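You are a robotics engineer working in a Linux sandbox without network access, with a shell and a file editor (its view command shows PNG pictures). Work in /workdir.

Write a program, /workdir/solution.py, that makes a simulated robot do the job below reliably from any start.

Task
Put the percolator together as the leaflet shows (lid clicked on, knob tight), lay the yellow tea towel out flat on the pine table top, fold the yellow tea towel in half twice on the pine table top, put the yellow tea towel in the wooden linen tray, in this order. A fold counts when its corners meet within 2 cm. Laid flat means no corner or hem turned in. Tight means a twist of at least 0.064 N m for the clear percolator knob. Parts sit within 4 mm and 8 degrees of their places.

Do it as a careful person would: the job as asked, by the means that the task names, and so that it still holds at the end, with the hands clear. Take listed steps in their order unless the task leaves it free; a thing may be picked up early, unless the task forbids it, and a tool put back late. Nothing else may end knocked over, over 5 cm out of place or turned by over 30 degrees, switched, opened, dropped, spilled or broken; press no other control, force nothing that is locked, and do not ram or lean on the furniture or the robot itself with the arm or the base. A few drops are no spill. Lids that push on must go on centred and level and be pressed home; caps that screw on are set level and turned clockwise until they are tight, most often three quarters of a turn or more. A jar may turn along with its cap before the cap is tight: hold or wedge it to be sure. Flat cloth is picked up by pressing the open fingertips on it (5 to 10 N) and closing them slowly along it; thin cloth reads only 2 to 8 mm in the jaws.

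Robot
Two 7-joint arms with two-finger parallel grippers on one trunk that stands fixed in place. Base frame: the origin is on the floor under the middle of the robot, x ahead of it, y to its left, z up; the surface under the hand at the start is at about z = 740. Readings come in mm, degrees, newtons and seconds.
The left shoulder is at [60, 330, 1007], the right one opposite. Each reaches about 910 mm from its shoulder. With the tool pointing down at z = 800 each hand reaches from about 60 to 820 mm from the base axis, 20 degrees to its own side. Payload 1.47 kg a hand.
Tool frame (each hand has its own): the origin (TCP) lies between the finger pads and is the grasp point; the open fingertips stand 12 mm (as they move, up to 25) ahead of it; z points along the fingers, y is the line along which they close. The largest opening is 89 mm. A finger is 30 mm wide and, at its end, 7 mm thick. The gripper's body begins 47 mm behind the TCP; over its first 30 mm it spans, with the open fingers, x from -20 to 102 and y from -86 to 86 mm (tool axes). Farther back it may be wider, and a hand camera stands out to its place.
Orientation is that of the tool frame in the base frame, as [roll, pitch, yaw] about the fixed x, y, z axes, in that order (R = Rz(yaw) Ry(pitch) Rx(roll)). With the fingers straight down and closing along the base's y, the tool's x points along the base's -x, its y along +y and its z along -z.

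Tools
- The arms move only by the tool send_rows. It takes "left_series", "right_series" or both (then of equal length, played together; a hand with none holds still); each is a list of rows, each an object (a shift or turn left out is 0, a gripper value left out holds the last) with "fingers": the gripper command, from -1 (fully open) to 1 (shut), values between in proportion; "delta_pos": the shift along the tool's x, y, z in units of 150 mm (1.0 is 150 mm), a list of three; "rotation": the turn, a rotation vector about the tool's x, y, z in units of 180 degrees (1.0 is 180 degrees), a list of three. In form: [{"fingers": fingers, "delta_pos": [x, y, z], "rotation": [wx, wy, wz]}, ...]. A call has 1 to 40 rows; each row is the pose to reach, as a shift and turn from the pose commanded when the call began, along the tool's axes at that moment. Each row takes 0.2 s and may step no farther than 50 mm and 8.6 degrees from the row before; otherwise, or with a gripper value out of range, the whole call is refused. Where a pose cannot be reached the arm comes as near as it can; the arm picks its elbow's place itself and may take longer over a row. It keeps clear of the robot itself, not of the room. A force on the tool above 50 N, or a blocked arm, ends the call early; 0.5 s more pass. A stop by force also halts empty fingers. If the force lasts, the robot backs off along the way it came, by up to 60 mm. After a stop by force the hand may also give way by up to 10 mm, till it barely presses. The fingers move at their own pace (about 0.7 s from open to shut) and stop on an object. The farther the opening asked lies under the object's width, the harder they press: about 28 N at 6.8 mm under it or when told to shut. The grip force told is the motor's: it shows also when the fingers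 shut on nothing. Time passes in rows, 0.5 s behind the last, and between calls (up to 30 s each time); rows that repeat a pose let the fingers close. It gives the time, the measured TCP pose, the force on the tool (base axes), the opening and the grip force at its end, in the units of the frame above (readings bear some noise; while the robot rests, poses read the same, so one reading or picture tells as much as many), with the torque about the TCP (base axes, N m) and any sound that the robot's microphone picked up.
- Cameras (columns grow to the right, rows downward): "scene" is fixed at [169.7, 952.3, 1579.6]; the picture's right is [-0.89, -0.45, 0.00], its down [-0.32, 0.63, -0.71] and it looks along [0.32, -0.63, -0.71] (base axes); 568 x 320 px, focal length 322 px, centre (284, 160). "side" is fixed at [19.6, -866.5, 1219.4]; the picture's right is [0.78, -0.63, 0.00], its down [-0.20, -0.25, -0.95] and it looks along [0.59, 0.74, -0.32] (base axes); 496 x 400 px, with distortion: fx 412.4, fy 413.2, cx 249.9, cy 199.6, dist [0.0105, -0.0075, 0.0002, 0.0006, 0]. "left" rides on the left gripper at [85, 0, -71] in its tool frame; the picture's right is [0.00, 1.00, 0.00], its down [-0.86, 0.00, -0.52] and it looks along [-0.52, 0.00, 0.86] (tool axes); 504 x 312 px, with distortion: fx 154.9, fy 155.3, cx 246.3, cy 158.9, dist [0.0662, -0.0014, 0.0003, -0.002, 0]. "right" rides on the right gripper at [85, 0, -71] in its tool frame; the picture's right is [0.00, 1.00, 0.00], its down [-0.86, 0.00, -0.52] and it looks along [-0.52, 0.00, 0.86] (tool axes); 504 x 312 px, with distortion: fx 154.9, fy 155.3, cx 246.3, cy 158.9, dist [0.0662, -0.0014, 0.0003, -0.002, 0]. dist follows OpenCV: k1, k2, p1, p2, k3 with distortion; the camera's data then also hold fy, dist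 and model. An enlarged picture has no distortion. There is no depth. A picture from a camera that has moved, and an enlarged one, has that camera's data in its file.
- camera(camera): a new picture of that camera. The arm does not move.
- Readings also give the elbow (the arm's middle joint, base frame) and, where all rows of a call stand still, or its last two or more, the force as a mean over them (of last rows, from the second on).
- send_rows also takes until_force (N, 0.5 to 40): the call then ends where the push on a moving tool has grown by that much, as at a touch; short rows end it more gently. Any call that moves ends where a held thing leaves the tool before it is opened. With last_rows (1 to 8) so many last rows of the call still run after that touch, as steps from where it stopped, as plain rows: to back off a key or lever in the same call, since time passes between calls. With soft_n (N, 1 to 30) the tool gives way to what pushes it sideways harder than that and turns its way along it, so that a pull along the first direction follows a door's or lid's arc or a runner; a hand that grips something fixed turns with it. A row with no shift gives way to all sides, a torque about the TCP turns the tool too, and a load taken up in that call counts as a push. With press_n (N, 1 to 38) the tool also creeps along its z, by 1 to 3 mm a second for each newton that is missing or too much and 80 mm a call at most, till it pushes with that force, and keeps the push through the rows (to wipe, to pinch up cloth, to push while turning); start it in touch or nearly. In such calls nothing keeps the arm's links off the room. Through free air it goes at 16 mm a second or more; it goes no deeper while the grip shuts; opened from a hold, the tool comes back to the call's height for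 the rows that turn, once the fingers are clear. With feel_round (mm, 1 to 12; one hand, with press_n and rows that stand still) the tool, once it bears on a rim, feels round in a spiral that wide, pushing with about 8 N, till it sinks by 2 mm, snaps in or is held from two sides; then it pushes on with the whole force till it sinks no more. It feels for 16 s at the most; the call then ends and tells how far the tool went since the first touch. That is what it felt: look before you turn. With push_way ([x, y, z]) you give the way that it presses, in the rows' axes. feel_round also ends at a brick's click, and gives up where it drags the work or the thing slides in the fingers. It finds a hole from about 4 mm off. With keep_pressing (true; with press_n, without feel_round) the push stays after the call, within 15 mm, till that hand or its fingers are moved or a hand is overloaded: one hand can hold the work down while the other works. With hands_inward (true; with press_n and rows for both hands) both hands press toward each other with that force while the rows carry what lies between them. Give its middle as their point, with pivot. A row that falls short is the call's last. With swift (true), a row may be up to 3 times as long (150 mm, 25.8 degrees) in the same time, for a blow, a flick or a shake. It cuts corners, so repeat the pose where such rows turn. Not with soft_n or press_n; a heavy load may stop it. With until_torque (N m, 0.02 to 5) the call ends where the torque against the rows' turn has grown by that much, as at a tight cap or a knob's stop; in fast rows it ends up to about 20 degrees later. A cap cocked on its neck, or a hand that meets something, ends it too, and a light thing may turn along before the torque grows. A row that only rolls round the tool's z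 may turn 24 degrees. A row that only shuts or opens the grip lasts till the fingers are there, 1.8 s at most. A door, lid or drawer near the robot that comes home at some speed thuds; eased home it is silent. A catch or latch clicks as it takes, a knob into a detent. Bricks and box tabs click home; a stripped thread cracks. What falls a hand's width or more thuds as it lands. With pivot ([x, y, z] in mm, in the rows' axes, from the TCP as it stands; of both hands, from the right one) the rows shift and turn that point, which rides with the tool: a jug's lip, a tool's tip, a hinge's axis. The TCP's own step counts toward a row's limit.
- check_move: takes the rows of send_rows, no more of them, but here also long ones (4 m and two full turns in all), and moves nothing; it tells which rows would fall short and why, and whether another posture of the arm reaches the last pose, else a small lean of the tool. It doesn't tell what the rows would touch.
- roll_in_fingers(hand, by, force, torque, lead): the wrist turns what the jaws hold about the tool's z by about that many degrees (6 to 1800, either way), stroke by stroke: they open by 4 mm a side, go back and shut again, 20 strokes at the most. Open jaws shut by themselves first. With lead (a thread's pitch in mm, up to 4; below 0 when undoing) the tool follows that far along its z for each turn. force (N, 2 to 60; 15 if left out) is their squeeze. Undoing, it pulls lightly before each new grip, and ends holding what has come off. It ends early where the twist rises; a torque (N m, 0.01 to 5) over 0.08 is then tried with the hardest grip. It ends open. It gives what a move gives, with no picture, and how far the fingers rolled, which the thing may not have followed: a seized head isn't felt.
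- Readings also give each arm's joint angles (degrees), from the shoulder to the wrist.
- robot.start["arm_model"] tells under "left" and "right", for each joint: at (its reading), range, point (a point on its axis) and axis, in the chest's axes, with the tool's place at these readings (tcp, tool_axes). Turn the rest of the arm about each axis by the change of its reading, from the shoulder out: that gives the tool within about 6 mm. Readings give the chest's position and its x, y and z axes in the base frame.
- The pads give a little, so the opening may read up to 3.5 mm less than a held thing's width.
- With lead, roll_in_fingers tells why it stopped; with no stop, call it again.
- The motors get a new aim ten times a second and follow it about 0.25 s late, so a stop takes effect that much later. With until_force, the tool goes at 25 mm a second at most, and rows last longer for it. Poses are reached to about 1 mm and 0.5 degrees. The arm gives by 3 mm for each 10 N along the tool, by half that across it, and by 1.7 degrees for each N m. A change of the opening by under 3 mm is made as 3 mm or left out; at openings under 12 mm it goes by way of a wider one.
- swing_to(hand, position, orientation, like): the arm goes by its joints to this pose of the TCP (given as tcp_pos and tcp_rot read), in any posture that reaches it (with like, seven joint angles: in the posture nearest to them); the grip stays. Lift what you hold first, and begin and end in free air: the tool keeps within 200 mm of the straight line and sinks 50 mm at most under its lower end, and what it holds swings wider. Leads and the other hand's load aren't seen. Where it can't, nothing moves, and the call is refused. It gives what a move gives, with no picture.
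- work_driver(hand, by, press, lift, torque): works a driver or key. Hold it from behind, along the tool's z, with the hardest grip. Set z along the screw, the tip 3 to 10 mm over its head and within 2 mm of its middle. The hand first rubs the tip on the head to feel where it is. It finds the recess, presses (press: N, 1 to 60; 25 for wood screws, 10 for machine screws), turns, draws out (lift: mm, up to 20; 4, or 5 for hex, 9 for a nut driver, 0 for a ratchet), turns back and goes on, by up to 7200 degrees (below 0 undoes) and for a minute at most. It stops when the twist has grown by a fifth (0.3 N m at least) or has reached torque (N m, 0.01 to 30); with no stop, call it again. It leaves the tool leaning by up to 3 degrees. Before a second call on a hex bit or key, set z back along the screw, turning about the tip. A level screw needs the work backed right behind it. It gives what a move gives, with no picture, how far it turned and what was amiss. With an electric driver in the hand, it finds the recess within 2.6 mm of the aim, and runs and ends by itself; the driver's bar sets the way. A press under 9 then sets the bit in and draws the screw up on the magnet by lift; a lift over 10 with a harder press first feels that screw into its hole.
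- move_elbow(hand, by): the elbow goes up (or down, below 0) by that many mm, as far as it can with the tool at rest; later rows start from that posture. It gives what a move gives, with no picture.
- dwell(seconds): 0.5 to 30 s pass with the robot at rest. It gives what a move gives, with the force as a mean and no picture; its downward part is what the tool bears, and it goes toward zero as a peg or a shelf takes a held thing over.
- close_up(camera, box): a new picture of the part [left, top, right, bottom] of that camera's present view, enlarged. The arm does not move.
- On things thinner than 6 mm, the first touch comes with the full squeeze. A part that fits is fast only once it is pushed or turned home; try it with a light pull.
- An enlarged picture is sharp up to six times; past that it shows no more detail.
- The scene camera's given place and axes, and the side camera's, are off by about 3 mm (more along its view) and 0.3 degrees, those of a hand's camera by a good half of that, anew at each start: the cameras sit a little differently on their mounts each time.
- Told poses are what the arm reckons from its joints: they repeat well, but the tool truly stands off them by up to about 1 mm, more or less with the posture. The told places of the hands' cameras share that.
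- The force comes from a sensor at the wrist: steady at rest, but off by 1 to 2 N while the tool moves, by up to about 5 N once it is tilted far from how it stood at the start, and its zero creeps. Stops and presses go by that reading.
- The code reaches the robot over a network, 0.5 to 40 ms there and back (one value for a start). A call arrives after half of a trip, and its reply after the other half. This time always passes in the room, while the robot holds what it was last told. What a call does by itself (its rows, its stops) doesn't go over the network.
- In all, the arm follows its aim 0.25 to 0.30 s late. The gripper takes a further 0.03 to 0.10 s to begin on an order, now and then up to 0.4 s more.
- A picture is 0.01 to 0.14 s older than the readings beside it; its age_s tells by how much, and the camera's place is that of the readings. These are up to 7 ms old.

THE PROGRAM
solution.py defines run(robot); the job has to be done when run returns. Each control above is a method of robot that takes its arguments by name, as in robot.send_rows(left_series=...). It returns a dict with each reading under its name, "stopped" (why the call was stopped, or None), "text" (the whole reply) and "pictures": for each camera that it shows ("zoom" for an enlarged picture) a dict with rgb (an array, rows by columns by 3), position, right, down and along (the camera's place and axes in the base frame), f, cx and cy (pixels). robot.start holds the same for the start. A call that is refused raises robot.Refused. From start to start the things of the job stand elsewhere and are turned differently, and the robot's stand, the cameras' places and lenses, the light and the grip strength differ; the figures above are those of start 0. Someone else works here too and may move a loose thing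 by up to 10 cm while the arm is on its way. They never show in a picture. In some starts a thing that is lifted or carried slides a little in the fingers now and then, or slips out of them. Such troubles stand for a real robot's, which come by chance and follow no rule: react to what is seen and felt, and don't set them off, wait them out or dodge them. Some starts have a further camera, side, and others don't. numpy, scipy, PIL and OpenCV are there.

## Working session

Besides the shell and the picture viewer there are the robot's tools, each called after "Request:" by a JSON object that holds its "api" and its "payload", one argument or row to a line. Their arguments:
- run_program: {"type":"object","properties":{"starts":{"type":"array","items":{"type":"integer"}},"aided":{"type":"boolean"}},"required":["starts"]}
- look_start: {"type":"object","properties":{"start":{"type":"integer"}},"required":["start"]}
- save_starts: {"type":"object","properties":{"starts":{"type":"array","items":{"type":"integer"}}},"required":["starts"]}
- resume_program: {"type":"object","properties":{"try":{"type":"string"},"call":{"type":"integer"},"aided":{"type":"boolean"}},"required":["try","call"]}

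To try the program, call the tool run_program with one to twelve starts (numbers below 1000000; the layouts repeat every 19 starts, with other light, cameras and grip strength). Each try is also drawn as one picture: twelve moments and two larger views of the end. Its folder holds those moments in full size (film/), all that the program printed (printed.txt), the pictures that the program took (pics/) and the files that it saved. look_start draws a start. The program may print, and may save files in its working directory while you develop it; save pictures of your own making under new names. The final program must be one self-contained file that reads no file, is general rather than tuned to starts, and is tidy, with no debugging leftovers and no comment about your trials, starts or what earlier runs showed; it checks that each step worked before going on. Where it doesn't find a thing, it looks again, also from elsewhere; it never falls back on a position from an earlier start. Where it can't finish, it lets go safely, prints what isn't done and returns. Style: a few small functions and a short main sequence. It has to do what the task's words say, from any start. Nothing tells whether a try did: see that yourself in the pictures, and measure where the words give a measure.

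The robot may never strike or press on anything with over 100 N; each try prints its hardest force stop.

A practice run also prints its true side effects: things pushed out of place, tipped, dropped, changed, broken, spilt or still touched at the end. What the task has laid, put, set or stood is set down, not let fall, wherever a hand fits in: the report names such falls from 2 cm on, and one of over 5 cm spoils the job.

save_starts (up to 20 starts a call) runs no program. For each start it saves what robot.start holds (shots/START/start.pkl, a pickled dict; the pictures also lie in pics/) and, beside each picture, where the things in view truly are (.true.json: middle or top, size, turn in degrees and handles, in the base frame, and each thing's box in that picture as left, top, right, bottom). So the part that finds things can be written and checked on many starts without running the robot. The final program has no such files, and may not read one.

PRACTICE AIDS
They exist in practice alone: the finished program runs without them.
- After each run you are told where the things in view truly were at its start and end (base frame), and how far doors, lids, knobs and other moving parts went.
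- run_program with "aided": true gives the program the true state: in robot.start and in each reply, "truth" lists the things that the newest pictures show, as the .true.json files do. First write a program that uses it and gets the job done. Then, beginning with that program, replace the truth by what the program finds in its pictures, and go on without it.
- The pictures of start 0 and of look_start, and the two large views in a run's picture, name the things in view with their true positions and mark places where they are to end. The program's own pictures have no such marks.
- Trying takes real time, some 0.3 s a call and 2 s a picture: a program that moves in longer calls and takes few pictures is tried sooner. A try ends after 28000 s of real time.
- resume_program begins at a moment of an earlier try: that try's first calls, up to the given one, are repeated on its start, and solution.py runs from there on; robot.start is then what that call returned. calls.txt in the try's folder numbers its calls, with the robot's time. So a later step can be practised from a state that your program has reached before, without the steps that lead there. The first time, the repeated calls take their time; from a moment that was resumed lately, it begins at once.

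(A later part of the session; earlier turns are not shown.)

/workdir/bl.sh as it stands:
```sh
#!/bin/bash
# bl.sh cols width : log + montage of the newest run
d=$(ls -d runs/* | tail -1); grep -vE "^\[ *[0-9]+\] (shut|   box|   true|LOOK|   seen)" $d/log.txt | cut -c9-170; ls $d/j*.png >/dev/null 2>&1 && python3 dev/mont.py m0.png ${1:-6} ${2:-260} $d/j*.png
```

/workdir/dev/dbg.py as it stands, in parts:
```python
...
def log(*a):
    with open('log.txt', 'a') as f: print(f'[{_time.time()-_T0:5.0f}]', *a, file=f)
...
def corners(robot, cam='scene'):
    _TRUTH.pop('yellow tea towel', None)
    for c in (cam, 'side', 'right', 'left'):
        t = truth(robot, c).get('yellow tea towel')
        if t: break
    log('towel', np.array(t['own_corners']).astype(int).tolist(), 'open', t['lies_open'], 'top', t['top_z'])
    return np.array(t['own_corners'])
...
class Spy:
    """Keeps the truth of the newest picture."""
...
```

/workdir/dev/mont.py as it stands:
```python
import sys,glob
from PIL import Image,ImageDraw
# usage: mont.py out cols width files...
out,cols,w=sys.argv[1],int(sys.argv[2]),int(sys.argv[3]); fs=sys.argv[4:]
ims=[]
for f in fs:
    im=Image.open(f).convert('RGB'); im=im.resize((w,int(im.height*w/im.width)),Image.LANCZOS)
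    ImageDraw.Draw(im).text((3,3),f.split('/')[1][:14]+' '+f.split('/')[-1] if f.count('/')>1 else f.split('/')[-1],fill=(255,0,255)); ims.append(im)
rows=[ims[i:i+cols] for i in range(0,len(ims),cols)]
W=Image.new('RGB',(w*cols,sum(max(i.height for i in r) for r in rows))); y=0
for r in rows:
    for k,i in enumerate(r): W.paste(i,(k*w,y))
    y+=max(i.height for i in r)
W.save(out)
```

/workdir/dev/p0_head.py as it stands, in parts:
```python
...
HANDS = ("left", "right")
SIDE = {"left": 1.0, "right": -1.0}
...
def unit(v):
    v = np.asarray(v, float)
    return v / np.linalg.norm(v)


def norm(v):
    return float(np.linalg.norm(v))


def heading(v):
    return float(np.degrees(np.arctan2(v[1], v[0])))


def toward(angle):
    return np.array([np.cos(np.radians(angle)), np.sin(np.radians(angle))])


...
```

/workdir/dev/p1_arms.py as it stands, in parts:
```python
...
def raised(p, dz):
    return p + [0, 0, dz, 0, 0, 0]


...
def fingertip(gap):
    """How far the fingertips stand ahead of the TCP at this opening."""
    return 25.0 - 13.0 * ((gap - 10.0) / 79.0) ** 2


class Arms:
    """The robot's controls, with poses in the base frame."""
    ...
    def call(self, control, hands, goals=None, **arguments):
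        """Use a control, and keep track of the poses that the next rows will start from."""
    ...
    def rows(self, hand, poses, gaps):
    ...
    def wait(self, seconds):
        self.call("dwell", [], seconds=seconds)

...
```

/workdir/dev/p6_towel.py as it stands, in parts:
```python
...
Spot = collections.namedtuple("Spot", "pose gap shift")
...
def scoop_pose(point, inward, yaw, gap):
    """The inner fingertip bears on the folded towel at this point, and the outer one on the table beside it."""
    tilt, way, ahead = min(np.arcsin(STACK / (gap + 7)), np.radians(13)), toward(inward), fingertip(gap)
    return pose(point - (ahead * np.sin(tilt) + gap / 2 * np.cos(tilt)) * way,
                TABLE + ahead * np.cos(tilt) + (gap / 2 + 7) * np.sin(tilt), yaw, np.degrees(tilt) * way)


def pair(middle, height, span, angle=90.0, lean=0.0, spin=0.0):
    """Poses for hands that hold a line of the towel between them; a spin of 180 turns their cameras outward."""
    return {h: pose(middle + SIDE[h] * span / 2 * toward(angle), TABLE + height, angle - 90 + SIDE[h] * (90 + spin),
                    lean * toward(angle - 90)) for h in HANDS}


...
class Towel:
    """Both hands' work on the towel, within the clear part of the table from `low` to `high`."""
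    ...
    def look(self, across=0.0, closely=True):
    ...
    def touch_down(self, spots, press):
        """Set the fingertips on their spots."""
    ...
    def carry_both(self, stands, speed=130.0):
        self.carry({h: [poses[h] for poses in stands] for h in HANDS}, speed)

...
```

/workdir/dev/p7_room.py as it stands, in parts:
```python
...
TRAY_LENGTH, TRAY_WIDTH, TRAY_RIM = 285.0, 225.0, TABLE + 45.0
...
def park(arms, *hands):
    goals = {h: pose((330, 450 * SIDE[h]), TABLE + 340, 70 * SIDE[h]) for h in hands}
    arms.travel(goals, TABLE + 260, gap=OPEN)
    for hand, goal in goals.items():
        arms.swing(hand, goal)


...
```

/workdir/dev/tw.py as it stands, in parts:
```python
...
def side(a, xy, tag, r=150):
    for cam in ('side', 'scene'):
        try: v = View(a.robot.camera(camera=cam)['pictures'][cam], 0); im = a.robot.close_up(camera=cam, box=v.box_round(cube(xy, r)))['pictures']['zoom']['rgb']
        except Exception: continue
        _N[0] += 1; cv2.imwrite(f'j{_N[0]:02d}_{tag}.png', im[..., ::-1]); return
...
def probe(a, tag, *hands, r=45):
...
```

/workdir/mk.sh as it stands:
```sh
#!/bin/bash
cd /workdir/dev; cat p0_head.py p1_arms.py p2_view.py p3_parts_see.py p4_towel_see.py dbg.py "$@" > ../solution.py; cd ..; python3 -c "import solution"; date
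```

Request:
{"api": "run_program", "payload": {
  "starts": [0,1,2,3,4,12,14,15],
  "aided": true
}}

```text
start 0: the program ran to its end; ended at 484 s after 250 calls; force stops 0; side effects: none; picture: runs/078_start0/film.png
truly, at the start (base frame, mm): percolator pot middle [642.0, 453.0, 802.0], turned -110.0 degrees; pump stem middle [478.0, 328.0, 808.0], turned -87.0 degrees; grounds basket middle [470.0, 421.0, 764.0], turned -87.0 degrees; spreader plate middle [367.0, 337.0, 750.0], turned -87.0 degrees; percolator lid middle [365.0, 462.0, 756.0], turned -87.0 degrees; clear percolator knob middle [468.0, 510.0, 758.0], turned -87.0 degrees; yellow tea towel middle [495.0, 66.0, 764.0], its own corners [[411.0, -12.0, 741.0], [472.0, 118.0, 741.0], [432.0, 136.0, 741.0], [576.0, -43.0, 741.0]], 21% lying open; pine table top top [670.0, 98.0, 740.0], turned 90.0 degrees; linen box top [506.0, -154.0, 746.0], turned -92.0 degrees; wooden linen tray middle [506.0, -154.0, 762.0], turned -92.0 degrees; draining tray middle [415.0, 415.0, 746.0], turned -87.0 degrees; percolator leaflet middle [770.0, 98.0, 873.0], turned -90.0 degrees
truly, at the end (base frame, mm): percolator pot middle [642.0, 453.0, 802.0], turned -110.0 degrees; pump stem middle [478.0, 328.0, 808.0], turned -87.0 degrees; grounds basket middle [470.0, 421.0, 764.0], turned -87.0 degrees; spreader plate middle [367.0, 337.0, 750.0], turned -87.0 degrees; percolator lid middle [365.0, 462.0, 756.0], turned -87.0 degrees; clear percolator knob middle [468.0, 510.0, 758.0], turned -87.0 degrees; yellow tea towel middle [515.0, -162.0, 749.0], its own corners [[625.0, -88.0, 747.0], [615.0, -91.0, 765.0], [622.0, -87.0, 752.0], [625.0, -88.0, 749.0]], 26% lying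 open; pine table top top [670.0, 98.0, 740.0], turned 90.0 degrees; linen box top [518.0, -159.0, 746.0], turned -94.0 degrees; draining tray middle [415.0, 415.0, 746.0], turned -87.0 degrees; ginger tin middle [435.0, -637.0, 778.0], turned -95.0 degrees; nutmeg tin middle [515.0, -635.0, 778.0], turned -84.0 degrees; paprika tin middle [440.0, -730.0, 778.0], turned -86.0 degrees

start 1: the program ran to its end; ended at 465 s after 241 calls; force stops 0; side effects: none; picture: runs/078_start1/film.png
truly, at the start (base frame, mm): percolator pot middle [595.0, 433.0, 802.0], turned -15.0 degrees; pump stem middle [396.0, 311.0, 808.0], turned -94.0 degrees; grounds basket middle [398.0, 404.0, 764.0], turned -94.0 degrees; spreader plate middle [287.0, 333.0, 750.0], turned -94.0 degrees; percolator lid middle [298.0, 458.0, 756.0], turned -94.0 degrees; clear percolator knob middle [407.0, 493.0, 758.0], turned -94.0 degrees; yellow tea towel middle [445.0, 68.0, 768.0], its own corners [[354.0, 23.0, 741.0], [444.0, 116.0, 741.0], [386.0, 158.0, 741.0], [504.0, -56.0, 741.0]], 21% lying open; linen box top [448.0, -256.0, 746.0], turned -82.0 degrees; percolator leaflet middle [660.0, 111.0, 873.0], turned -95.0 degrees; draining tray middle [343.0, 405.0, 746.0], turned -94.0 degrees; wooden linen tray middle [448.0, -256.0, 762.0], turned -82.0 degrees
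truly, at the end (base frame, mm): percolator pot middle [595.0, 433.0, 802.0], turned -15.0 degrees; pump stem middle [396.0, 311.0, 808.0], turned -94.0 degrees; grounds basket middle [398.0, 404.0, 764.0], turned -94.0 degrees; spreader plate middle [287.0, 333.0, 750.0], turned -94.0 degrees; percolator lid middle [298.0, 458.0, 756.0], turned -94.0 degrees; clear percolator knob middle [407.0, 493.0, 758.0], turned -94.0 degrees; yellow tea towel middle [450.0, -279.0, 750.0], its own corners [[547.0, -190.0, 759.0], [536.0, -185.0, 748.0], [548.0, -192.0, 749.0], [546.0, -192.0, 750.0]], 26% lying open; pine table top top [620.0, 98.0, 740.0], turned 90.0 degrees; linen box top [460.0, -260.0, 746.0], turned -84.0 degrees; draining tray middle [343.0, 405.0, 746.0], turned -94.0 degrees; ginger tin middle [385.0, -635.0, 778.0], turned -95.0 degrees; nutmeg tin middle [465.0, -635.0, 778.0], turned -84.0 degrees; wooden linen tray middle [460.0, -260.0, 762.0], turned -84.0 degrees; moving label middle [605.0, -615.0, 815.0], turned -90.0 degrees; paprika tin middle [390.0, -730.0, 778.0], turned -86.0 degrees; oregano tin middle [470.0, -730.0, 778.0], turned -93.0 degrees

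start 2: the program ran to its end; ended at 477 s after 241 calls; force stops 0; side effects: none; picture: runs/078_start2/film.png
truly, at the start (base frame, mm): percolator pot middle [570.0, 303.0, 802.0], turned 85.0 degrees; pump stem middle [438.0, 140.0, 808.0], turned -85.0 degrees; grounds basket middle [427.0, 232.0, 764.0], turned -85.0 degrees; spreader plate middle [327.0, 146.0, 750.0], turned -85.0 degrees; percolator lid middle [321.0, 271.0, 756.0], turned -85.0 degrees; clear percolator knob middle [423.0, 321.0, 758.0], turned -85.0 degrees; yellow tea towel middle [436.0, -98.0, 770.0], its own corners [[349.0, -153.0, 741.0], [428.0, -42.0, 741.0], [373.0, -4.0, 741.0], [545.0, -186.0, 781.0]], 19% lying open; pine table top top [620.0, -52.0, 740.0], turned 90.0 degrees; linen box top [427.0, -305.0, 746.0], turned -66.0 degrees; draining tray middle [373.0, 225.0, 746.0], turned -85.0 degrees; wooden linen tray middle [427.0, -305.0, 762.0], turned -66.0 degrees
truly, at the end (base frame, mm): percolator pot middle [570.0, 303.0, 802.0], turned 85.0 degrees; pump stem middle [438.0, 140.0, 808.0], turned -85.0 degrees; grounds basket middle [427.0, 232.0, 764.0], turned -85.0 degrees; spreader plate middle [327.0, 146.0, 750.0], turned -85.0 degrees; percolator lid middle [321.0, 271.0, 756.0], turned -85.0 degrees; clear percolator knob middle [423.0, 321.0, 758.0], turned -85.0 degrees; yellow tea towel middle [436.0, -314.0, 751.0], its own corners [[500.0, -203.0, 763.0], [485.0, -198.0, 747.0], [511.0, -200.0, 749.0], [499.0, -201.0, 751.0]], 27% lying open; pine table top top [620.0, -52.0, 740.0], turned 90.0 degrees; linen box top [432.0, -308.0, 746.0], turned -68.0 degrees; wooden linen tray middle [432.0, -308.0, 762.0],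 turned -68.0 degrees; draining tray middle [373.0, 225.0, 746.0], turned -85.0 degrees; swivel spout middle [650.0, 505.0, 792.0], turned -90.0 degrees; nylon bearing ring middle [555.0, 605.0, 744.0], turned -90.0 degrees

start 3: the program ran to its end; ended at 519 s after 275 calls; force stops 0; side effects: none; picture: runs/078_start3/film.png
truly, at the start (base frame, mm): percolator pot middle [641.0, 378.0, 802.0], turned 130.0 degrees; pump stem middle [479.0, 236.0, 808.0], turned -80.0 degrees; grounds basket middle [460.0, 328.0, 764.0], turned -80.0 degrees; spreader plate middle [368.0, 232.0, 750.0], turned -80.0 degrees; percolator lid middle [350.0, 356.0, 756.0], turned -80.0 degrees; clear percolator knob middle [448.0, 416.0, 758.0], turned -80.0 degrees; yellow tea towel middle [508.0, -11.0, 766.0], its own corners [[423.0, -80.0, 741.0], [499.0, 39.0, 741.0], [454.0, 68.0, 761.0], [606.0, -95.0, 741.0]], 20% lying open; pine table top top [670.0, -2.0, 740.0], turned 90.0 degrees; linen box top [453.0, -307.0, 746.0], turned -97.0 degrees; draining tray middle [406.0, 315.0, 746.0], turned -80.0 degrees
truly, at the end (base frame, mm): percolator pot middle [641.0, 378.0, 802.0], turned 130.0 degrees; pump stem middle [479.0, 236.0, 808.0], turned -80.0 degrees; grounds basket middle [460.0, 328.0, 764.0], turned -80.0 degrees; spreader plate middle [368.0, 232.0, 750.0], turned -80.0 degrees; percolator lid middle [350.0, 356.0, 756.0], turned -80.0 degrees; clear percolator knob middle [448.0, 416.0, 758.0], turned -80.0 degrees; yellow tea towel middle [448.0, -307.0, 750.0], its own corners [[564.0, -244.0, 752.0], [553.0, -234.0, 748.0], [544.0, -215.0, 747.0], [557.0, -243.0, 766.0]], 27% lying open; pine table top top [670.0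, -2.0, 740.0], turned 90.0 degrees; linen box top [453.0, -308.0, 746.0], turned -97.0 degrees; draining tray middle [406.0, 315.0, 746.0], turned -80.0 degrees; wooden linen tray middle [453.0, -308.0, 762.0], turned -97.0 degrees; ginger tin middle [435.0, -735.0, 778.0], turned -95.0 degrees

start 4: the program ran to its end; ended at 494 s after 250 calls; force stops 0; side effects: none; picture: runs/078_start4/film.png
truly, at the start (base frame, mm): percolator pot middle [597.0, 314.0, 802.0], turned -53.0 degrees; pump stem middle [441.0, 218.0, 808.0], turned -92.0 degrees; grounds basket middle [442.0, 311.0, 764.0], turned -92.0 degrees; spreader plate middle [332.0, 237.0, 750.0], turned -92.0 degrees; percolator lid middle [341.0, 362.0, 756.0], turned -92.0 degrees; clear percolator knob middle [448.0, 400.0, 758.0], turned -92.0 degrees; yellow tea towel middle [431.0, -59.0, 765.0], its own corners [[345.0, -129.0, 741.0], [420.0, 2.0, 741.0], [378.0, 32.0, 744.0], [528.0, -143.0, 741.0]], 20% lying open; pine table top top [670.0, -2.0, 740.0], turned 90.0 degrees; linen box top [485.0, -324.0, 746.0], turned -85.0 degrees; wooden linen tray middle [485.0, -324.0, 762.0], turned -85.0 degrees; draining tray middle [387.0, 310.0, 746.0], turned -92.0 degrees; percolator leaflet middle [766.0, -23.0, 873.0], turned -91.0 degrees
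truly, at the end (base frame, mm): percolator pot middle [597.0, 314.0, 802.0], turned -53.0 degrees; pump stem middle [441.0, 218.0, 808.0], turned -92.0 degrees; grounds basket middle [442.0, 311.0, 764.0], turned -92.0 degrees; spreader plate middle [332.0, 237.0, 750.0], turned -92.0 degrees; percolator lid middle [341.0, 362.0, 756.0], turned -92.0 degrees; clear percolator knob middle [448.0, 400.0, 758.0], turned -92.0 degrees; yellow tea towel middle [479.0, -336.0, 750.0], its own corners [[584.0, -253.0, 752.0], [577.0, -255.0, 748.0], [576.0, -252.0, 747.0], [583.0, -256.0, 757.0]], 25% lying open; pine table top top [670.0, -2.0, 740.0], turned 90.0 degrees; linen box top [481.0, -322.0, 746.0], turned -85.0 degrees; draining tray middle [387.0, 310.0, 746.0], turned -92.0 degrees; wooden linen tray middle [481.0, -322.0, 762.0], turned -85.0 degrees; ginger tin middle [435.0, -735.0, 778.0], turned -95.0 degrees

start 12: the program ran to its end; ended at 570 s after 285 calls; force stops 0; side effects: none; picture: runs/078_start12/film.png
truly, at the start (base frame, mm): percolator pot middle [561.0, 339.0, 802.0], turned -48.0 degrees; pump stem middle [406.0, 251.0, 808.0], turned -87.0 degrees; grounds basket middle [399.0, 343.0, 764.0], turned -87.0 degrees; spreader plate middle [296.0, 260.0, 750.0], turned -87.0 degrees; percolator lid middle [293.0, 385.0, 756.0], turned -87.0 degrees; clear percolator knob middle [397.0, 432.0, 758.0], turned -87.0 degrees; yellow tea towel middle [452.0, -18.0, 765.0], its own corners [[366.0, -88.0, 741.0], [435.0, 27.0, 743.0], [410.0, 65.0, 742.0], [537.0, -123.0, 741.0]], 21% lying open; pine table top top [620.0, -2.0, 740.0], turned 90.0 degrees; linen box top [452.0, -253.0, 746.0], turned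 -83.0 degrees; wooden linen tray middle [452.0, -253.0, 762.0], turned -83.0 degrees; draining tray middle [344.0, 338.0, 746.0], turned -87.0 degrees; percolator leaflet middle [720.0, -2.0, 873.0], turned -90.0 degrees
truly, at the end (base frame, mm): percolator pot middle [561.0, 339.0, 802.0], turned -48.0 degrees; pump stem middle [406.0, 251.0, 808.0], turned -87.0 degrees; grounds basket middle [399.0, 343.0, 764.0], turned -87.0 degrees; spreader plate middle [296.0, 260.0, 750.0], turned -87.0 degrees; percolator lid middle [293.0, 385.0, 756.0], turned -87.0 degrees; clear percolator knob middle [397.0, 432.0, 758.0], turned -87.0 degrees; yellow tea towel middle [455.0, -259.0, 750.0], its own corners [[549.0, -176.0, 764.0], [539.0, -163.0, 747.0], [560.0, -175.0, 747.0], [554.0, -174.0, 752.0]], 26% lying open; pine table top top [620.0, -2.0, 740.0], turned 90.0 degrees; linen box top [446.0, -251.0, 746.0], turned -81.0 degrees; draining tray middle [344.0, 338.0, 746.0], turned -87.0 degrees; wooden linen tray middle [446.0, -251.0, 762.0], turned -81.0 degrees; ginger tin middle [385.0, -735.0, 778.0], turned -95.0 degrees; nutmeg tin middle [465.0, -735.0, 778.0], turned -84.0 degrees; swivel spout middle [650.0, 555.0, 792.0], turned -90.0 degrees

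start 14: the program ran to its end; ended at 510 s after 263 calls; force stops 0; side effects: none; picture: runs/078_start14/film.png
truly, at the start (base frame, mm): percolator pot middle [592.0, 458.0, 802.0], turned -95.0 degrees; pump stem middle [425.0, 320.0, 808.0], turned -97.0 degrees; grounds basket middle [433.0, 412.0, 764.0], turned -97.0 degrees; spreader plate middle [318.0, 348.0, 750.0], turned -97.0 degrees; percolator lid middle [336.0, 471.0, 756.0], turned -97.0 degrees; clear percolator knob middle [447.0, 500.0, 758.0], turned -97.0 degrees; yellow tea towel middle [423.0, 42.0, 767.0], its own corners [[333.0, -22.0, 741.0], [399.0, 74.0, 741.0], [370.0, 124.0, 741.0], [503.0, -60.0, 741.0]], 20% lying open; pine table top top [620.0, 98.0, 740.0], turned 90.0 degrees; linen box top [430.0, -255.0, 746.0], turned -97.0 degrees; percolator leaflet middle [670.0, 143.0, 873.0], turned -80.0 degrees; wooden linen tray middle [430.0, -255.0, 762.0], turned -97.0 degrees; draining tray middle [378.0, 416.0, 746.0], turned -97.0 degrees
truly, at the end (base frame, mm): percolator pot middle [592.0, 458.0, 802.0], turned -95.0 degrees; pump stem middle [425.0, 320.0, 808.0], turned -97.0 degrees; grounds basket middle [433.0, 412.0, 764.0], turned -97.0 degrees; spreader plate middle [318.0, 348.0, 750.0], turned -97.0 degrees; percolator lid middle [336.0, 471.0, 756.0], turned -97.0 degrees; clear percolator knob middle [447.0, 500.0, 758.0], turned -97.0 degrees; yellow tea towel middle [432.0, -268.0, 749.0], its own corners [[551.0, -207.0, 753.0], [544.0, -206.0, 749.0], [547.0, -206.0, 747.0], [547.0, -204.0, 754.0]], 26% lying open; pine table top top [620.0, 98.0, 740.0], turned 90.0 degrees; linen box top [433.0, -254.0, 746.0], turned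 -97.0 degrees; draining tray middle [378.0, 416.0, 746.0], turned -97.0 degrees; ginger tin middle [385.0, -635.0, 778.0], turned -95.0 degrees; nutmeg tin middle [465.0, -635.0, 778.0], turned -84.0 degrees; wooden linen tray middle [433.0, -254.0, 762.0], turned -97.0 degrees; moving label middle [605.0, -615.0, 815.0], turned -90.0 degrees; paprika tin middle [390.0, -730.0, 778.0], turned -86.0 degrees; oregano tin middle [470.0, -730.0, 778.0], turned -93.0 degrees

start 15: the program ran to its end; ended at 585 s after 312 calls; force stops 0; side effects: none; picture: runs/078_start15/film.png
truly, at the start (base frame, mm): percolator pot middle [606.0, 266.0, 802.0], turned 86.0 degrees; pump stem middle [476.0, 191.0, 808.0], turned -81.0 degrees; grounds basket middle [458.0, 283.0, 764.0], turned -81.0 degrees; spreader plate middle [365.0, 188.0, 750.0], turned -81.0 degrees; percolator lid middle [349.0, 312.0, 756.0], turned -81.0 degrees; clear percolator knob middle [447.0, 371.0, 758.0], turned -81.0 degrees; yellow tea towel middle [463.0, -31.0, 768.0], its own corners [[381.0, -100.0, 741.0], [449.0, 25.0, 741.0], [402.0, 39.0, 741.0], [544.0, -154.0, 741.0]], 23% lying open; pine table top top [670.0, -2.0, 740.0], turned 90.0 degrees; linen box top [463.0, -290.0, 746.0], turned -79.0 degrees; draining tray middle [405.0, 271.0, 746.0], turned -81.0 degrees; wooden linen tray middle [463.0, -290.0, 762.0], turned -79.0 degrees
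truly, at the end (base frame, mm): percolator pot middle [606.0, 266.0, 802.0], turned 86.0 degrees; pump stem middle [476.0, 191.0, 808.0], turned -81.0 degrees; grounds basket middle [458.0, 283.0, 764.0], turned -81.0 degrees; spreader plate middle [365.0, 188.0, 750.0], turned -81.0 degrees; percolator lid middle [349.0, 312.0, 756.0], turned -81.0 degrees; clear percolator knob middle [447.0, 371.0, 758.0], turned -81.0 degrees; yellow tea towel middle [399.0, -329.0, 763.0], its own corners [[518.0, -331.0, 748.0], [491.0, -351.0, 747.0], [490.0, -313.0, 747.0], [497.0, -295.0, 747.0]], 16% lying open; pine table top top [670.0, -2.0, 740.0], turned 90.0 degrees; linen box top [463.0, -291.0, 746.0], turned -79.0 degrees; wooden linen tray middle [463.0, -291.0, 762.0], turned -79.0 degrees; draining tray middle [405.0, 271.0, 746.0], turned -81.0 degrees; ginger tin middle [435.0, -735.0, 778.0], turned -95.0 degrees
```

```bash
cd /workdir && ./ev.py 078 230 | sed -E 's/ZONE[^|]*//; s/\|[0-9]+ (half|folded|smoothed) 0\.[0-9]+//g'
```

```text
== 0 |1  0.216 r4.5 |2  0.404 TRAIL 301 0 l2.4 W414/2.4/3.8 |3  0.524 [1.03 -0.27 -0.3] l2.8 r2.4 W411/2.8/2.4 |4  0.898 [1.16 0.71] l2.4 r2.4 W413/2.4/2.4 |5  1.015 [1.16 1.16] <0 [3 -2 3 3] 1 6 7> FOLD1 l2.4 r2.4 half{1,-4 -2,-3}  LEAN 35 35 28  |8  0.255 folded<24>{2,-1,2 -3,-2,4 -6,-18,15} <3 [-1 -3 -3 0] 2 3 4>  smoothed<18>{2,-1,2 -3,-1,4 -3,-7,16} |10  0.259 <3 [-0 -3 0 1] 3 4 5> AWAY LIFT 7.7 7.7 |11  0.251 in<21>{-1,0,2 -2,-3,5 2,-10,18} <3 [1 -9 -2 -1] 3 2 4> DONE 451
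== 1 |1  0.219 r2.9 |2  0.459 TRAIL 414 1 l2.3 W501/2.3/2.9 |3  0.547 [0.94 0.75] l1.6 r2.3 W424/1.6/2.3 |4  0.997 [1.17 1.17] <0 [5 -1 -8 -1] 2 6 7> FOLD1 l2.3 r2.3 half{-2,2 2,2}  LEAN 35 35 32  |7  0.255 folded<13>{-2,3,2 -4,1,2 -12,2,5} <3 [-2 -6 -0 1] 3 4 6>  smoothed<13>{-2,3,2 -3,2,3 -11,4,5} |9  0.259 <3 [0 -6 0 2] 4 5 5> AWAY LIFT 5.2 7.5 |10  0.261 in<17>{8,12,1 8,10,2 6,11,11} <3 [6 -8 0 3] 2 5 7> DONE 434
== 12 |1  0.218 r2.8 |2  0.377 TRAIL 345 -0 l4.3 W457/4.1/2.8 |3  0.529 [0.73 0.72 -0.13] l3.2 r2.8 W411/3.2/2.8 |4  0.748 [0.97] l3.2 r2.4 W343/2.8/2.4 |5  0.96 [1.16 0.9] <0 [12 -0 -22 -7] 5 30 39> l2.0 r2.4 W402/2.0/2.4 |6  1.004 [1.17] <0 [4 -3. 1 -5] 4 10 5> FOLD1 l2.8 r2.4 half{-2,4 0,3}  LEAN 35 35 35  |9  0.261 folded<18>{-2,4,1 -9,-4,2 -15,-3,9} <3 [-0 -7 -4 10] 3 5 5>  smoothed<17>{-2,4,1 -8,-3,1 -14,-1,9} |11  0.263 <3 [2 -9. -1 11] 3 5 5> AWAY LIFT 4.3 12.5 |12  0.268 in<25>{16,19,0 13,13,5 15,8,17} <3 [20. -4 -5 6] 7 12 16> DONE 538
== 14 |1  0.21 r3.2 |2  0.4 TRAIL 332 -1 l3.2 W430/3.2/3.2 |3  0.542 [0.94 0.84 0.82] l13.6 r2.4 W363/13.2/2.4 |4  0.984 [1.17] <0 [8. 0 -18 -4] 7 12 9> l2.4 r2.8 W411/2.4/2.4 |5  1.006 [1.14 1.09] <0 [2 -4 1 1] 1 6 8> FOLD1 l2.4 r2.4 half{-2,-12 -2,-1}  LEAN 35 35 32  |8  0.256 folded<16>{4,1,1 -1,5,6 -8,-8,6} <3 [0 -4 -4 0] 3 5 7>  smoothed<10>{4,0,1 -1,5,5 -5,1,5} |10  0.259 <3 [2 -4 -1 0] 3 4 4> AWAY LIFT 6.4 7.2 |11  0.254 in<8>{0,-3,2 0,4,6 -2,0,7} <3 [3 -7. -4. -0] 4 4 6> DONE 477
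== 15 |1  0.231 r2.8 |2  0.499 TRAIL 422 1 l2.8 W500/2.8/2.5 |3  0.576 [1.07 0.64] l2.8 r2.5 W403/2.8/2.5 |4  0.894 [1.17 0.85] <0 [6 -34 -12 -40] 10 14 7> l2.5 r5.2 W414/2.5/2.5 |5  1.014 [1.17 1.12] <0 [4 -4 6 1] 1 4 4> FOLD1 l2.5 r2.5 half{-1,-3 -2,-3}  LEAN 35 35 32  |8  0.259 folded<16>{-1,-2,1 -1,6,3 -7,-7,11} <3 [2 -4 -1 0] 2 5 7>  smoothed<10>{-1,-2,2 -1,6,3 -5,0,9} |10  0.261 <3 [5 -6 -0 2] 2 4 5> AWAY STOP t 415 l [493 60 784. 268 -4 0] F [-0 0. 0] gap 59 0 7 left hand: the arm was blocked arm near the other arm; the commanded STOP t 415 r [487 -108 782 -271 -4 0] F [0 0 -0] gap 60 0 7 left hand: the arm was blocked arm near the other arm; the commanded STOP t 417 l [497 67 766 269 -4 -0] F [-0 0. -0] gap 59 0 4 right hand: the arm was blocked forearm on the other arm; the command STOP t 417 r [489 -115 765 -273. -4 0] F [0. 0 1] gap 60 0 4 right hand: the arm was blocked forearm on the other arm; the command STOP t 418 l [495 66 767. 269 -4 -0] F [-0 -0 0] gap 51 0 3 left hand: the arm was blocked forearm on the other arm; the commande STOP t 418 r [488 -114 766 -272 -4 0] F [-0 0 2] gap 52 0 3 left hand: the arm was blocked forearm on the other arm; the commande LIFT 51.2 51.5 ! not in the hand |11  0.259 r0.0 ! not in the hand |12  0.256 r9.5 |13  0.126 TRAIL 134 0 TROUBLE trails too short |14  0.164
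== 2 |1  0.21 r9.1 |2  0.267 TRAIL 279 0 l2.5 W375/2.5/4.0 |3  0.611 [0.97 0.35 -0.29] l9.1 r2.5 W411/2.9/2.5 |4  1.003 [1.18 1.13] <0 [1 -2. 1 -4] 1 9 6> FOLD1 l5.5 r2.5 half{-2,8 -2,7}  LEAN 35 35 35  |7  0.261 folded<18>{-9,-6,4 -4,7,5 -14,-2,11} <3 [3 -4 -2 4] 3 3 5>  smoothed<16>{-3,8,3 -8,-5,4 -13,1,10} |9  0.262 <3 [3 -0 -1 3] 3 6 8> AWAY LIFT 6.1 7.2 SHORT ['r' [464 -418 934] [330 -450 1080 -70 0 0] 'l' [463 -252 899] [330 450 1080 70 0 0]] ['ow 2: the arm is stretched; short by 34 mm and 0 deg |10  0.263 in<25>{11,22,2 8,11,4 10,11,16} <3 [18 -6 -7 3] 6 8 10> DONE 445
== 3 |1  0.207 r0.0 ! not in the hand |2  0.223 r3.7 |3  0.298 [0.09] TRAIL 342 0 l13.1 W467/12.9/3.7 |4  0.522 [1.04] <0 [37 -27. 37 -27. ] 2 141 199> l2.3 r2.8 W413/2.3/2.8 |5  0.979 [1.16 1.14] <0 [3 0 -12 -9] 3 10 10> l2.3 r5.5 W413/2.3/2.3 |6  1.006 [1.17 1.06] <0 [3 -2 -2 3] 3 7 10> FOLD1 l2.3 r2.8 half{-1,-2 -1,-4}  LEAN 35 35 30  |9  0.255 folded<19>{-1,-1,1 -1,8,5 -6,-7,15} <3 [2 -7. -4. -1. ] 3 5 6>  smoothed<17>{-1,-2,1 0,7,5 -4,-1,17} |11  0.257 <3 [5 -6 -1 -1] 3 3 4> AWAY LIFT 4.4 7.1 |12  0.266 in<36>{17,11,1 27,23,5 26,17,19} <3 [12. -13 -4 19] 11 16 22> DONE 487
== 4 |1  0.202 r2.9 |2  0.425 TRAIL 340 -0 l8.0 W490/2.9/2.9 |3  0.572 [0.88 -0.25] l3.2 r2.9 W419/3.2/2.9 |4  0.891 [1.15 0.68] l2.6 r6.1 W409/2.6/2.9 |5  1.002 [1.16 1.1] <0 [2 -4 -1 -0] 1 7 6> FOLD1 l2.6 r2.6 half{-1,-7 -1,-2}  LEAN 35 35 30  |8  0.258 folded<10>{0,-3,2 -5,5,4 -7,-4,6} <3 [-1 -4 0 3] 2 7 9>  smoothed<10>{0,-3,2 -5,5,4 -5,3,8} |10  0.26 <3 [-0 -5 1 3. ] 3 5 7> AWAY LIFT 5.1 4.8 |11  0.253 in<12>{4,0,1 2,7,5 5,6,9} <3 [4 -9 -5 2] 4 5 7> DONE 463
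```

```bash
cd /workdir; for s in 12 3; do grep -n "close_up" runs/078_start$s/calls.txt | tail -8 | cut -d' ' -f1,2 | tr '\n' ';'; grep -E "ZONE|TRAY|AWAY" runs/078_start$s/log.txt | cut -c1-90; done; grep -n "press_n=24\|press_n\": 24\|24" runs/078_start12/calls.txt | tail -3 | cut -c1-120; sed -n 250,262p runs/078_start12/calls.txt | cut -c1-100
```

```text
227:227 447.9;236:236 468.2;241:241 477.9;243:243 478.2;264:264 533.8;272:272 545.4;281:281 563.3;283:283 564.3;[   41] TRAY 0.6 [ 446. -252.] 8.0 [-6.  1.  1.]
[   55] TRAY 0.52 [ 400.  -506.5] 0.0 [ 2.  -4.5  0. ]
[   80] ZONE [ 214. -390.  642.  200.] [ 0.8 -0.   0.3] 102.0
[  694] TRAY 0.53 [ 398.  -506.5] 1.0 [ 0.  -4.5  1. ]
[  711] TRAY 0.6 [ 414.  -294.6] 88.0 [ 5.  -1.6 -2. ]
[  722] AWAY
[  838] TRAY 0.63 [ 414.  -292.6] 88.0 [ 5.   0.4 -2. ]
[  856] TRAY 0.63 [ 440. -250.] 9.0 [-6.  1.  0.]
217:217 399.0;226:226 419.6;231:231 429.6;233:233 429.9;254:254 482.6;262:262 494.0;271:271 513.0;273:273 514.0;[   41] TRAY 0.63 [ 452. -308.] -7.0 [-1. -1.  0.]
[   55] TRAY 0.48 [ 446.  -538.5] -1.0 [ 0.  -7.5 -1. ]
[   61] ZONE [ 266. -418.  674.  172.] [-1.3 -0.4  2.2] 76.0
[  652] TRAY 0.48 [ 444.  -538.5] -1.0 [-2.  -7.5 -1. ]
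[  668] TRAY 0.56 [ 406. -293.] 90.0 [-3. -8.  0.]
[  678] AWAY
[  789] TRAY 0.61 [ 412. -287.] 90.0 [ 3. -2.  0.]
[  804] TRAY 0.62 [ 452. -310.] -7.0 [-1. -2.  0.]
247:247 491.2 s send_rows
248:248 492.1 s send_rows
249:249 493.3 s send_rows
250 495.9 s send_rows
251 497.8 s send_rows
252 501.9 s send_rows
253 503.8 s send_rows
254 509.4 s send_rows
255 510.9 s dwell
256 515.8 s send_rows
257 518.8 s send_rows
258 520.7 s send_rows
259 527.5 s send_rows
260 528.4 s swing_to
261 529.6 s swing_to
262 533.8 s send_rows
```

```bash
cd /workdir && cat > dev/e50.py <<'EOF'
def run(robot):
    a = arms = Arms(Spy(robot)); tw = Towel(a, (214, -390), (642, 200)); a.camera_shift['left'] = np.array([0.8, 0, 0.3])
    sight = tw.look(); park(a, 'left')
    _, _, right, left = sight.corners; log(sight.corners.ravel())
    along = unit(left - right)
    inward, gaps = heading(along) + 90, np.r_[np.linspace(60, 14, 12), 5, 5, 5]
    points = {"left": left - 26 * along + 52 * toward(inward), "right": right + 26 * along + 52 * toward(inward)}
    strokes = {h: np.array([scoop_pose(points[h], inward, inward - 180 + 270 * SIDE[h], gap) for gap in gaps]) for h in HANDS}
    tw.touch_down({h: Spot(strokes[h][0], gaps[0], np.zeros(2)) for h in HANDS}, 24)
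    probe(arms, 'down', *HANDS, r=36)
    for h in HANDS: strokes[h][:, 2] += arms.aim[h][2] - strokes[h][0, 2] - 0.3 * (fingertip(gaps) - fingertip(gaps[0]))
    for i, j in ((0, 4), (4, 8), (8, 15)):
        series = {}
        for hand, stroke in strokes.items():
            st = np.r_[stroke[1:], stroke[-1:]][i:j].copy(); st[:, 2] += arms.aim[hand][2] - stroke[i, 2]
            series[hand + "_series"] = arms.rows(hand, st, np.where(gaps < 13, 0.0, gaps)[i:j])
        arms.call("send_rows", HANDS, **series, press_n=24); probe(arms, 's%d' % j, *HANDS, r=36)
    arms.call("send_rows", HANDS, **{h + "_series": arms.rows(h, [raised(arms.aim[h], 10 * k) for k in (1, 2, 3, 4, 4)], [None] * 5) for h in HANDS})
    probe(arms, 'lift', *HANDS, r=36)
EOF
./mk.sh p6_towel.py p7_room.py tw.py e21.py e50.py
```

```text
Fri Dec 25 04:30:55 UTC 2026
```

Request:
{"api": "resume_program", "payload": {
  "try": "078_start12",
  "call": 243,
  "aided": true
}}

```text
start 12: the program ran to its end; ended at 508 s after 43 calls; force stops 0; side effects: linen box was pushed out of place; check towel is still touched; picture: runs/079_start12/film.png
truly, at the start (base frame, mm): percolator pot middle [561.0, 339.0, 802.0], turned -48.0 degrees; pump stem middle [406.0, 251.0, 808.0], turned -87.0 degrees; grounds basket middle [399.0, 343.0, 764.0], turned -87.0 degrees; spreader plate middle [296.0, 260.0, 750.0], turned -87.0 degrees; percolator lid middle [293.0, 385.0, 756.0], turned -87.0 degrees; clear percolator knob middle [397.0, 432.0, 758.0], turned -87.0 degrees; yellow tea towel middle [452.0, -18.0, 765.0], its own corners [[366.0, -88.0, 741.0], [435.0, 27.0, 743.0], [410.0, 65.0, 742.0], [537.0, -123.0, 741.0]], 21% lying open; pine table top top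 [620.0, -2.0, 740.0], turned 90.0 degrees; linen box top [452.0, -253.0, 746.0], turned -83.0 degrees; wooden linen tray middle [452.0, -253.0, 762.0], turned -83.0 degrees; draining tray middle [344.0, 338.0, 746.0], turned -87.0 degrees; percolator leaflet middle [720.0, -2.0, 873.0], turned -90.0 degrees
truly, at the end (base frame, mm): percolator pot middle [561.0, 339.0, 802.0], turned -48.0 degrees; pump stem middle [406.0, 251.0, 808.0], turned -87.0 degrees; grounds basket middle [399.0, 343.0, 764.0], turned -87.0 degrees; spreader plate middle [296.0, 260.0, 750.0], turned -87.0 degrees; percolator lid middle [293.0, 385.0, 756.0], turned -87.0 degrees; clear percolator knob middle [397.0, 432.0, 758.0], turned -87.0 degrees; yellow tea towel middle [383.0, -10.0, 755.0], its own corners [[310.0, 93.0, 752.0], [313.0, 91.0, 741.0], [311.0, 94.0, 742.0], [309.0, 90.0, 744.0]], 20% lying open; pine table top top [620.0, -2.0, 740.0], turned 90.0 degrees; linen box top [409.0, -293.0, 746.0], turned 0.0 degrees; wooden linen tray middle [409.0, -293.0, 762.0], turned 0.0 degrees; draining tray middle [344.0, 338.0, 746.0], turned -87.0 degrees; percolator leaflet middle [736.0, -2.0, 873.0], turned -90.0 degrees
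```

```bash
cd /workdir && ./bl.sh 5 370; d=$(ls -d runs/* | tail -1); python3 dev/mont.py m0.png 5 370 $d/j*_l.png $d/j*_r.png
```

```text
[ 311.2   99.6  315.2 -122.2  483.4 -123.6  494.9   97.7]
P down     <16> 316,95,750    329,96,741    327,100,742   321,93,742    | l 475,73,761 g64.8 F23 T0.19,0.48 r 466,-95,761 g64.4 F23 T-0.16,0.43
P s4       <17> 319,94,750    333,96,741    331,100,742   325,93,743    | l 471,72,764 g50.8 F21 T0.06,-0.27 r 462,-95,765 g50.4 F23 T-0.17,-0.22
P s8       <17> 318,94,750    332,95,741    330,99,742    323,92,742    | l 462,72,767 g32.8 F23 T0.08,-0.65 r 453,-96,767 g30.8 F22 T-0.10,-0.59
P s15      <15> 309,90,750    321,92,741    319,96,742    313,89,743    | l 445,73,766 g9.9 F22 T0.05,0.06 r 437,-94,766 g8.4 F24 T-0.05,-0.06
P lift     <12> 310,93,752    313,91,741    311,94,742    309,90,744    | l 436,75,792 g4.8 F-0 T-0.05,0.05 r 429,-95,793 g7.6 F1 T0.07,-0.02
```

View /workdir/m0.png

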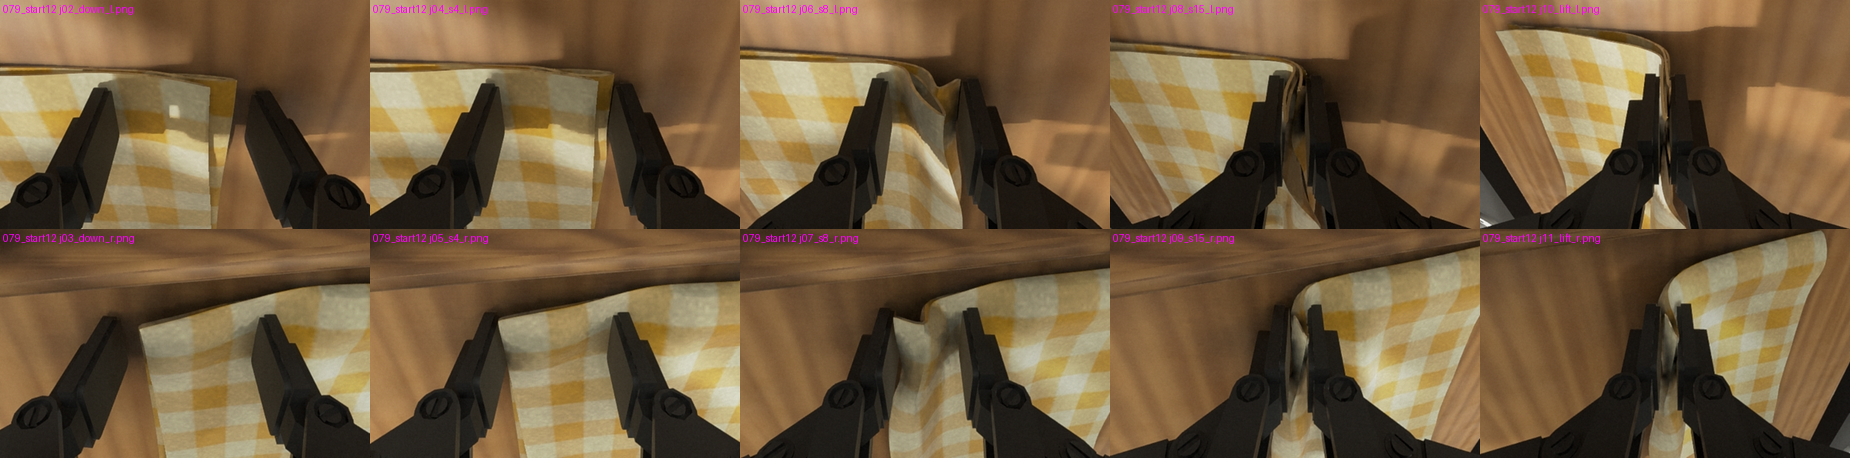

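```bash
cd /workdir && tail -1 runs/079_start12/calls.txt && cat > dev/e51.py <<'EOF'
def run(robot):
    a = arms = Arms(Spy(robot)); self = Towel(a, (214, -390), (642, 200)); middle, yaw = np.array([414., -294.6]), 88.
    left, right = arms.aim["left"][:2], arms.aim["right"][:2]
    start, span, angle = (left + right) / 2, norm(left - right), heading(left - right)
    wall = middle + 5 * toward(yaw) - TRAY_WIDTH / 2 * toward(yaw - 90)
    def at(run, height, lean=0.0): return pair(wall + run * toward(yaw - 90), height, span, yaw, lean, 180)
    self.carry_both([pair(start - [40, 0], 120, span, angle, 0, 180)], 110); probe(a, 'up', 'left', r=60)
    self.carry_both([pair(start - [100, 0], 200, span, angle, 0, 180)], 110); probe(a, 'up2', 'left', r=60); side(a, np.r_[start - [100, 0], 850], 'up2', 100)
    self.carry_both([at(-45, 230, -15)], 110); a.wait(1.0); probe(a, 'hang')
    for k, st in enumerate(((-45, 170, -15), (20, 155), (70, 120), (130, 75), (165, 42))):
        self.carry_both([at(*st)], 90); probe(a, 'st%d' % k)
        if k in (1, 2, 3): side(a, np.r_[wall + [30, 0], 810], 'st%d' % k, 100)
EOF
./mk.sh p6_towel.py p7_room.py tw.py e21.py e51.py
```

```text
286 507.8 s close_up
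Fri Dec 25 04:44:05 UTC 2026
```

Request:
{"api": "resume_program", "payload": {
  "try": "079_start12",
  "call": 286,
  "aided": true
}}

```text
start 12: the program ran to its end; ended at 525 s after 30 calls; force stops 0; side effects: linen box was pushed out of place; check towel is still touched; picture: runs/080_start12/film.png
truly, at the start (base frame, mm): percolator pot middle [561.0, 339.0, 802.0], turned -48.0 degrees; pump stem middle [406.0, 251.0, 808.0], turned -87.0 degrees; grounds basket middle [399.0, 343.0, 764.0], turned -87.0 degrees; spreader plate middle [296.0, 260.0, 750.0], turned -87.0 degrees; percolator lid middle [293.0, 385.0, 756.0], turned -87.0 degrees; clear percolator knob middle [397.0, 432.0, 758.0], turned -87.0 degrees; yellow tea towel middle [452.0, -18.0, 765.0], its own corners [[366.0, -88.0, 741.0], [435.0, 27.0, 743.0], [410.0, 65.0, 742.0], [537.0, -123.0, 741.0]], 21% lying open; pine table top top [620.0, -2.0, 740.0], turned 90.0 degrees; linen box top [452.0, -253.0, 746.0], turned -83.0 degrees; wooden linen tray middle [452.0, -253.0, 762.0], turned -83.0 degrees; draining tray middle [344.0, 338.0, 746.0], turned -87.0 degrees; percolator leaflet middle [720.0, -2.0, 873.0], turned -90.0 degrees
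truly, at the end (base frame, mm): percolator pot middle [561.0, 339.0, 802.0], turned -48.0 degrees; pump stem middle [406.0, 251.0, 808.0], turned -87.0 degrees; grounds basket middle [399.0, 343.0, 764.0], turned -87.0 degrees; spreader plate middle [296.0, 260.0, 750.0], turned -87.0 degrees; percolator lid middle [293.0, 385.0, 756.0], turned -87.0 degrees; clear percolator knob middle [397.0, 432.0, 758.0], turned -87.0 degrees; yellow tea towel middle [420.0, -291.0, 754.0], its own corners [[350.0, -189.0, 764.0], [350.0, -188.0, 747.0], [348.0, -184.0, 748.0], [348.0, -190.0, 752.0]], 20% lying open; pine table top top [620.0, -2.0, 740.0], turned 90.0 degrees; linen box top [409.0, -293.0, 746.0], turned 0.0 degrees; wooden linen tray middle [409.0, -293.0, 762.0], turned 0.0 degrees; percolator leaflet middle [736.0, -2.0, 873.0], turned -90.0 degrees; nutmeg tin middle [465.0, -735.0, 778.0], turned -84.0 degrees; ginger tin middle [385.0, -735.0, 778.0], turned -95.0 degrees; moving label middle [605.0, -715.0, 815.0], turned -90.0 degrees; label feeder middle [631.0, -715.0, 777.0], turned -90.0 degrees
```

```bash
cd /workdir && ./bl.sh 3 480
```

```text
P up       <8> 331,93,747    335,90,741    333,94,742    330,89,743    | l 396,74,860 g4.8 F-0 T0.04,0.06
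P up2      <30> 320,91,791    348,83,784    348,87,785    328,86,788    | l 336,74,940 g4.8 F-0 T0.04,0.04
P hang     <29> 229,-183,823  255,-190,813  255,-187,814  237,-188,819  |
P st0      <28> 229,-182,763  254,-190,753  254,-186,754  236,-187,759  |
P st1      <23> 276,-185,753  295,-191,742  294,-186,743  285,-190,746  |
P st2      <25> 267,-185,772  285,-188,755  285,-183,756  275,-188,763  |
P st3      <20> 328,-189,767  325,-188,747  323,-185,748  323,-191,753  |
P st4      <17> 350,-189,764  350,-188,747  348,-184,748  348,-190,752  |
```

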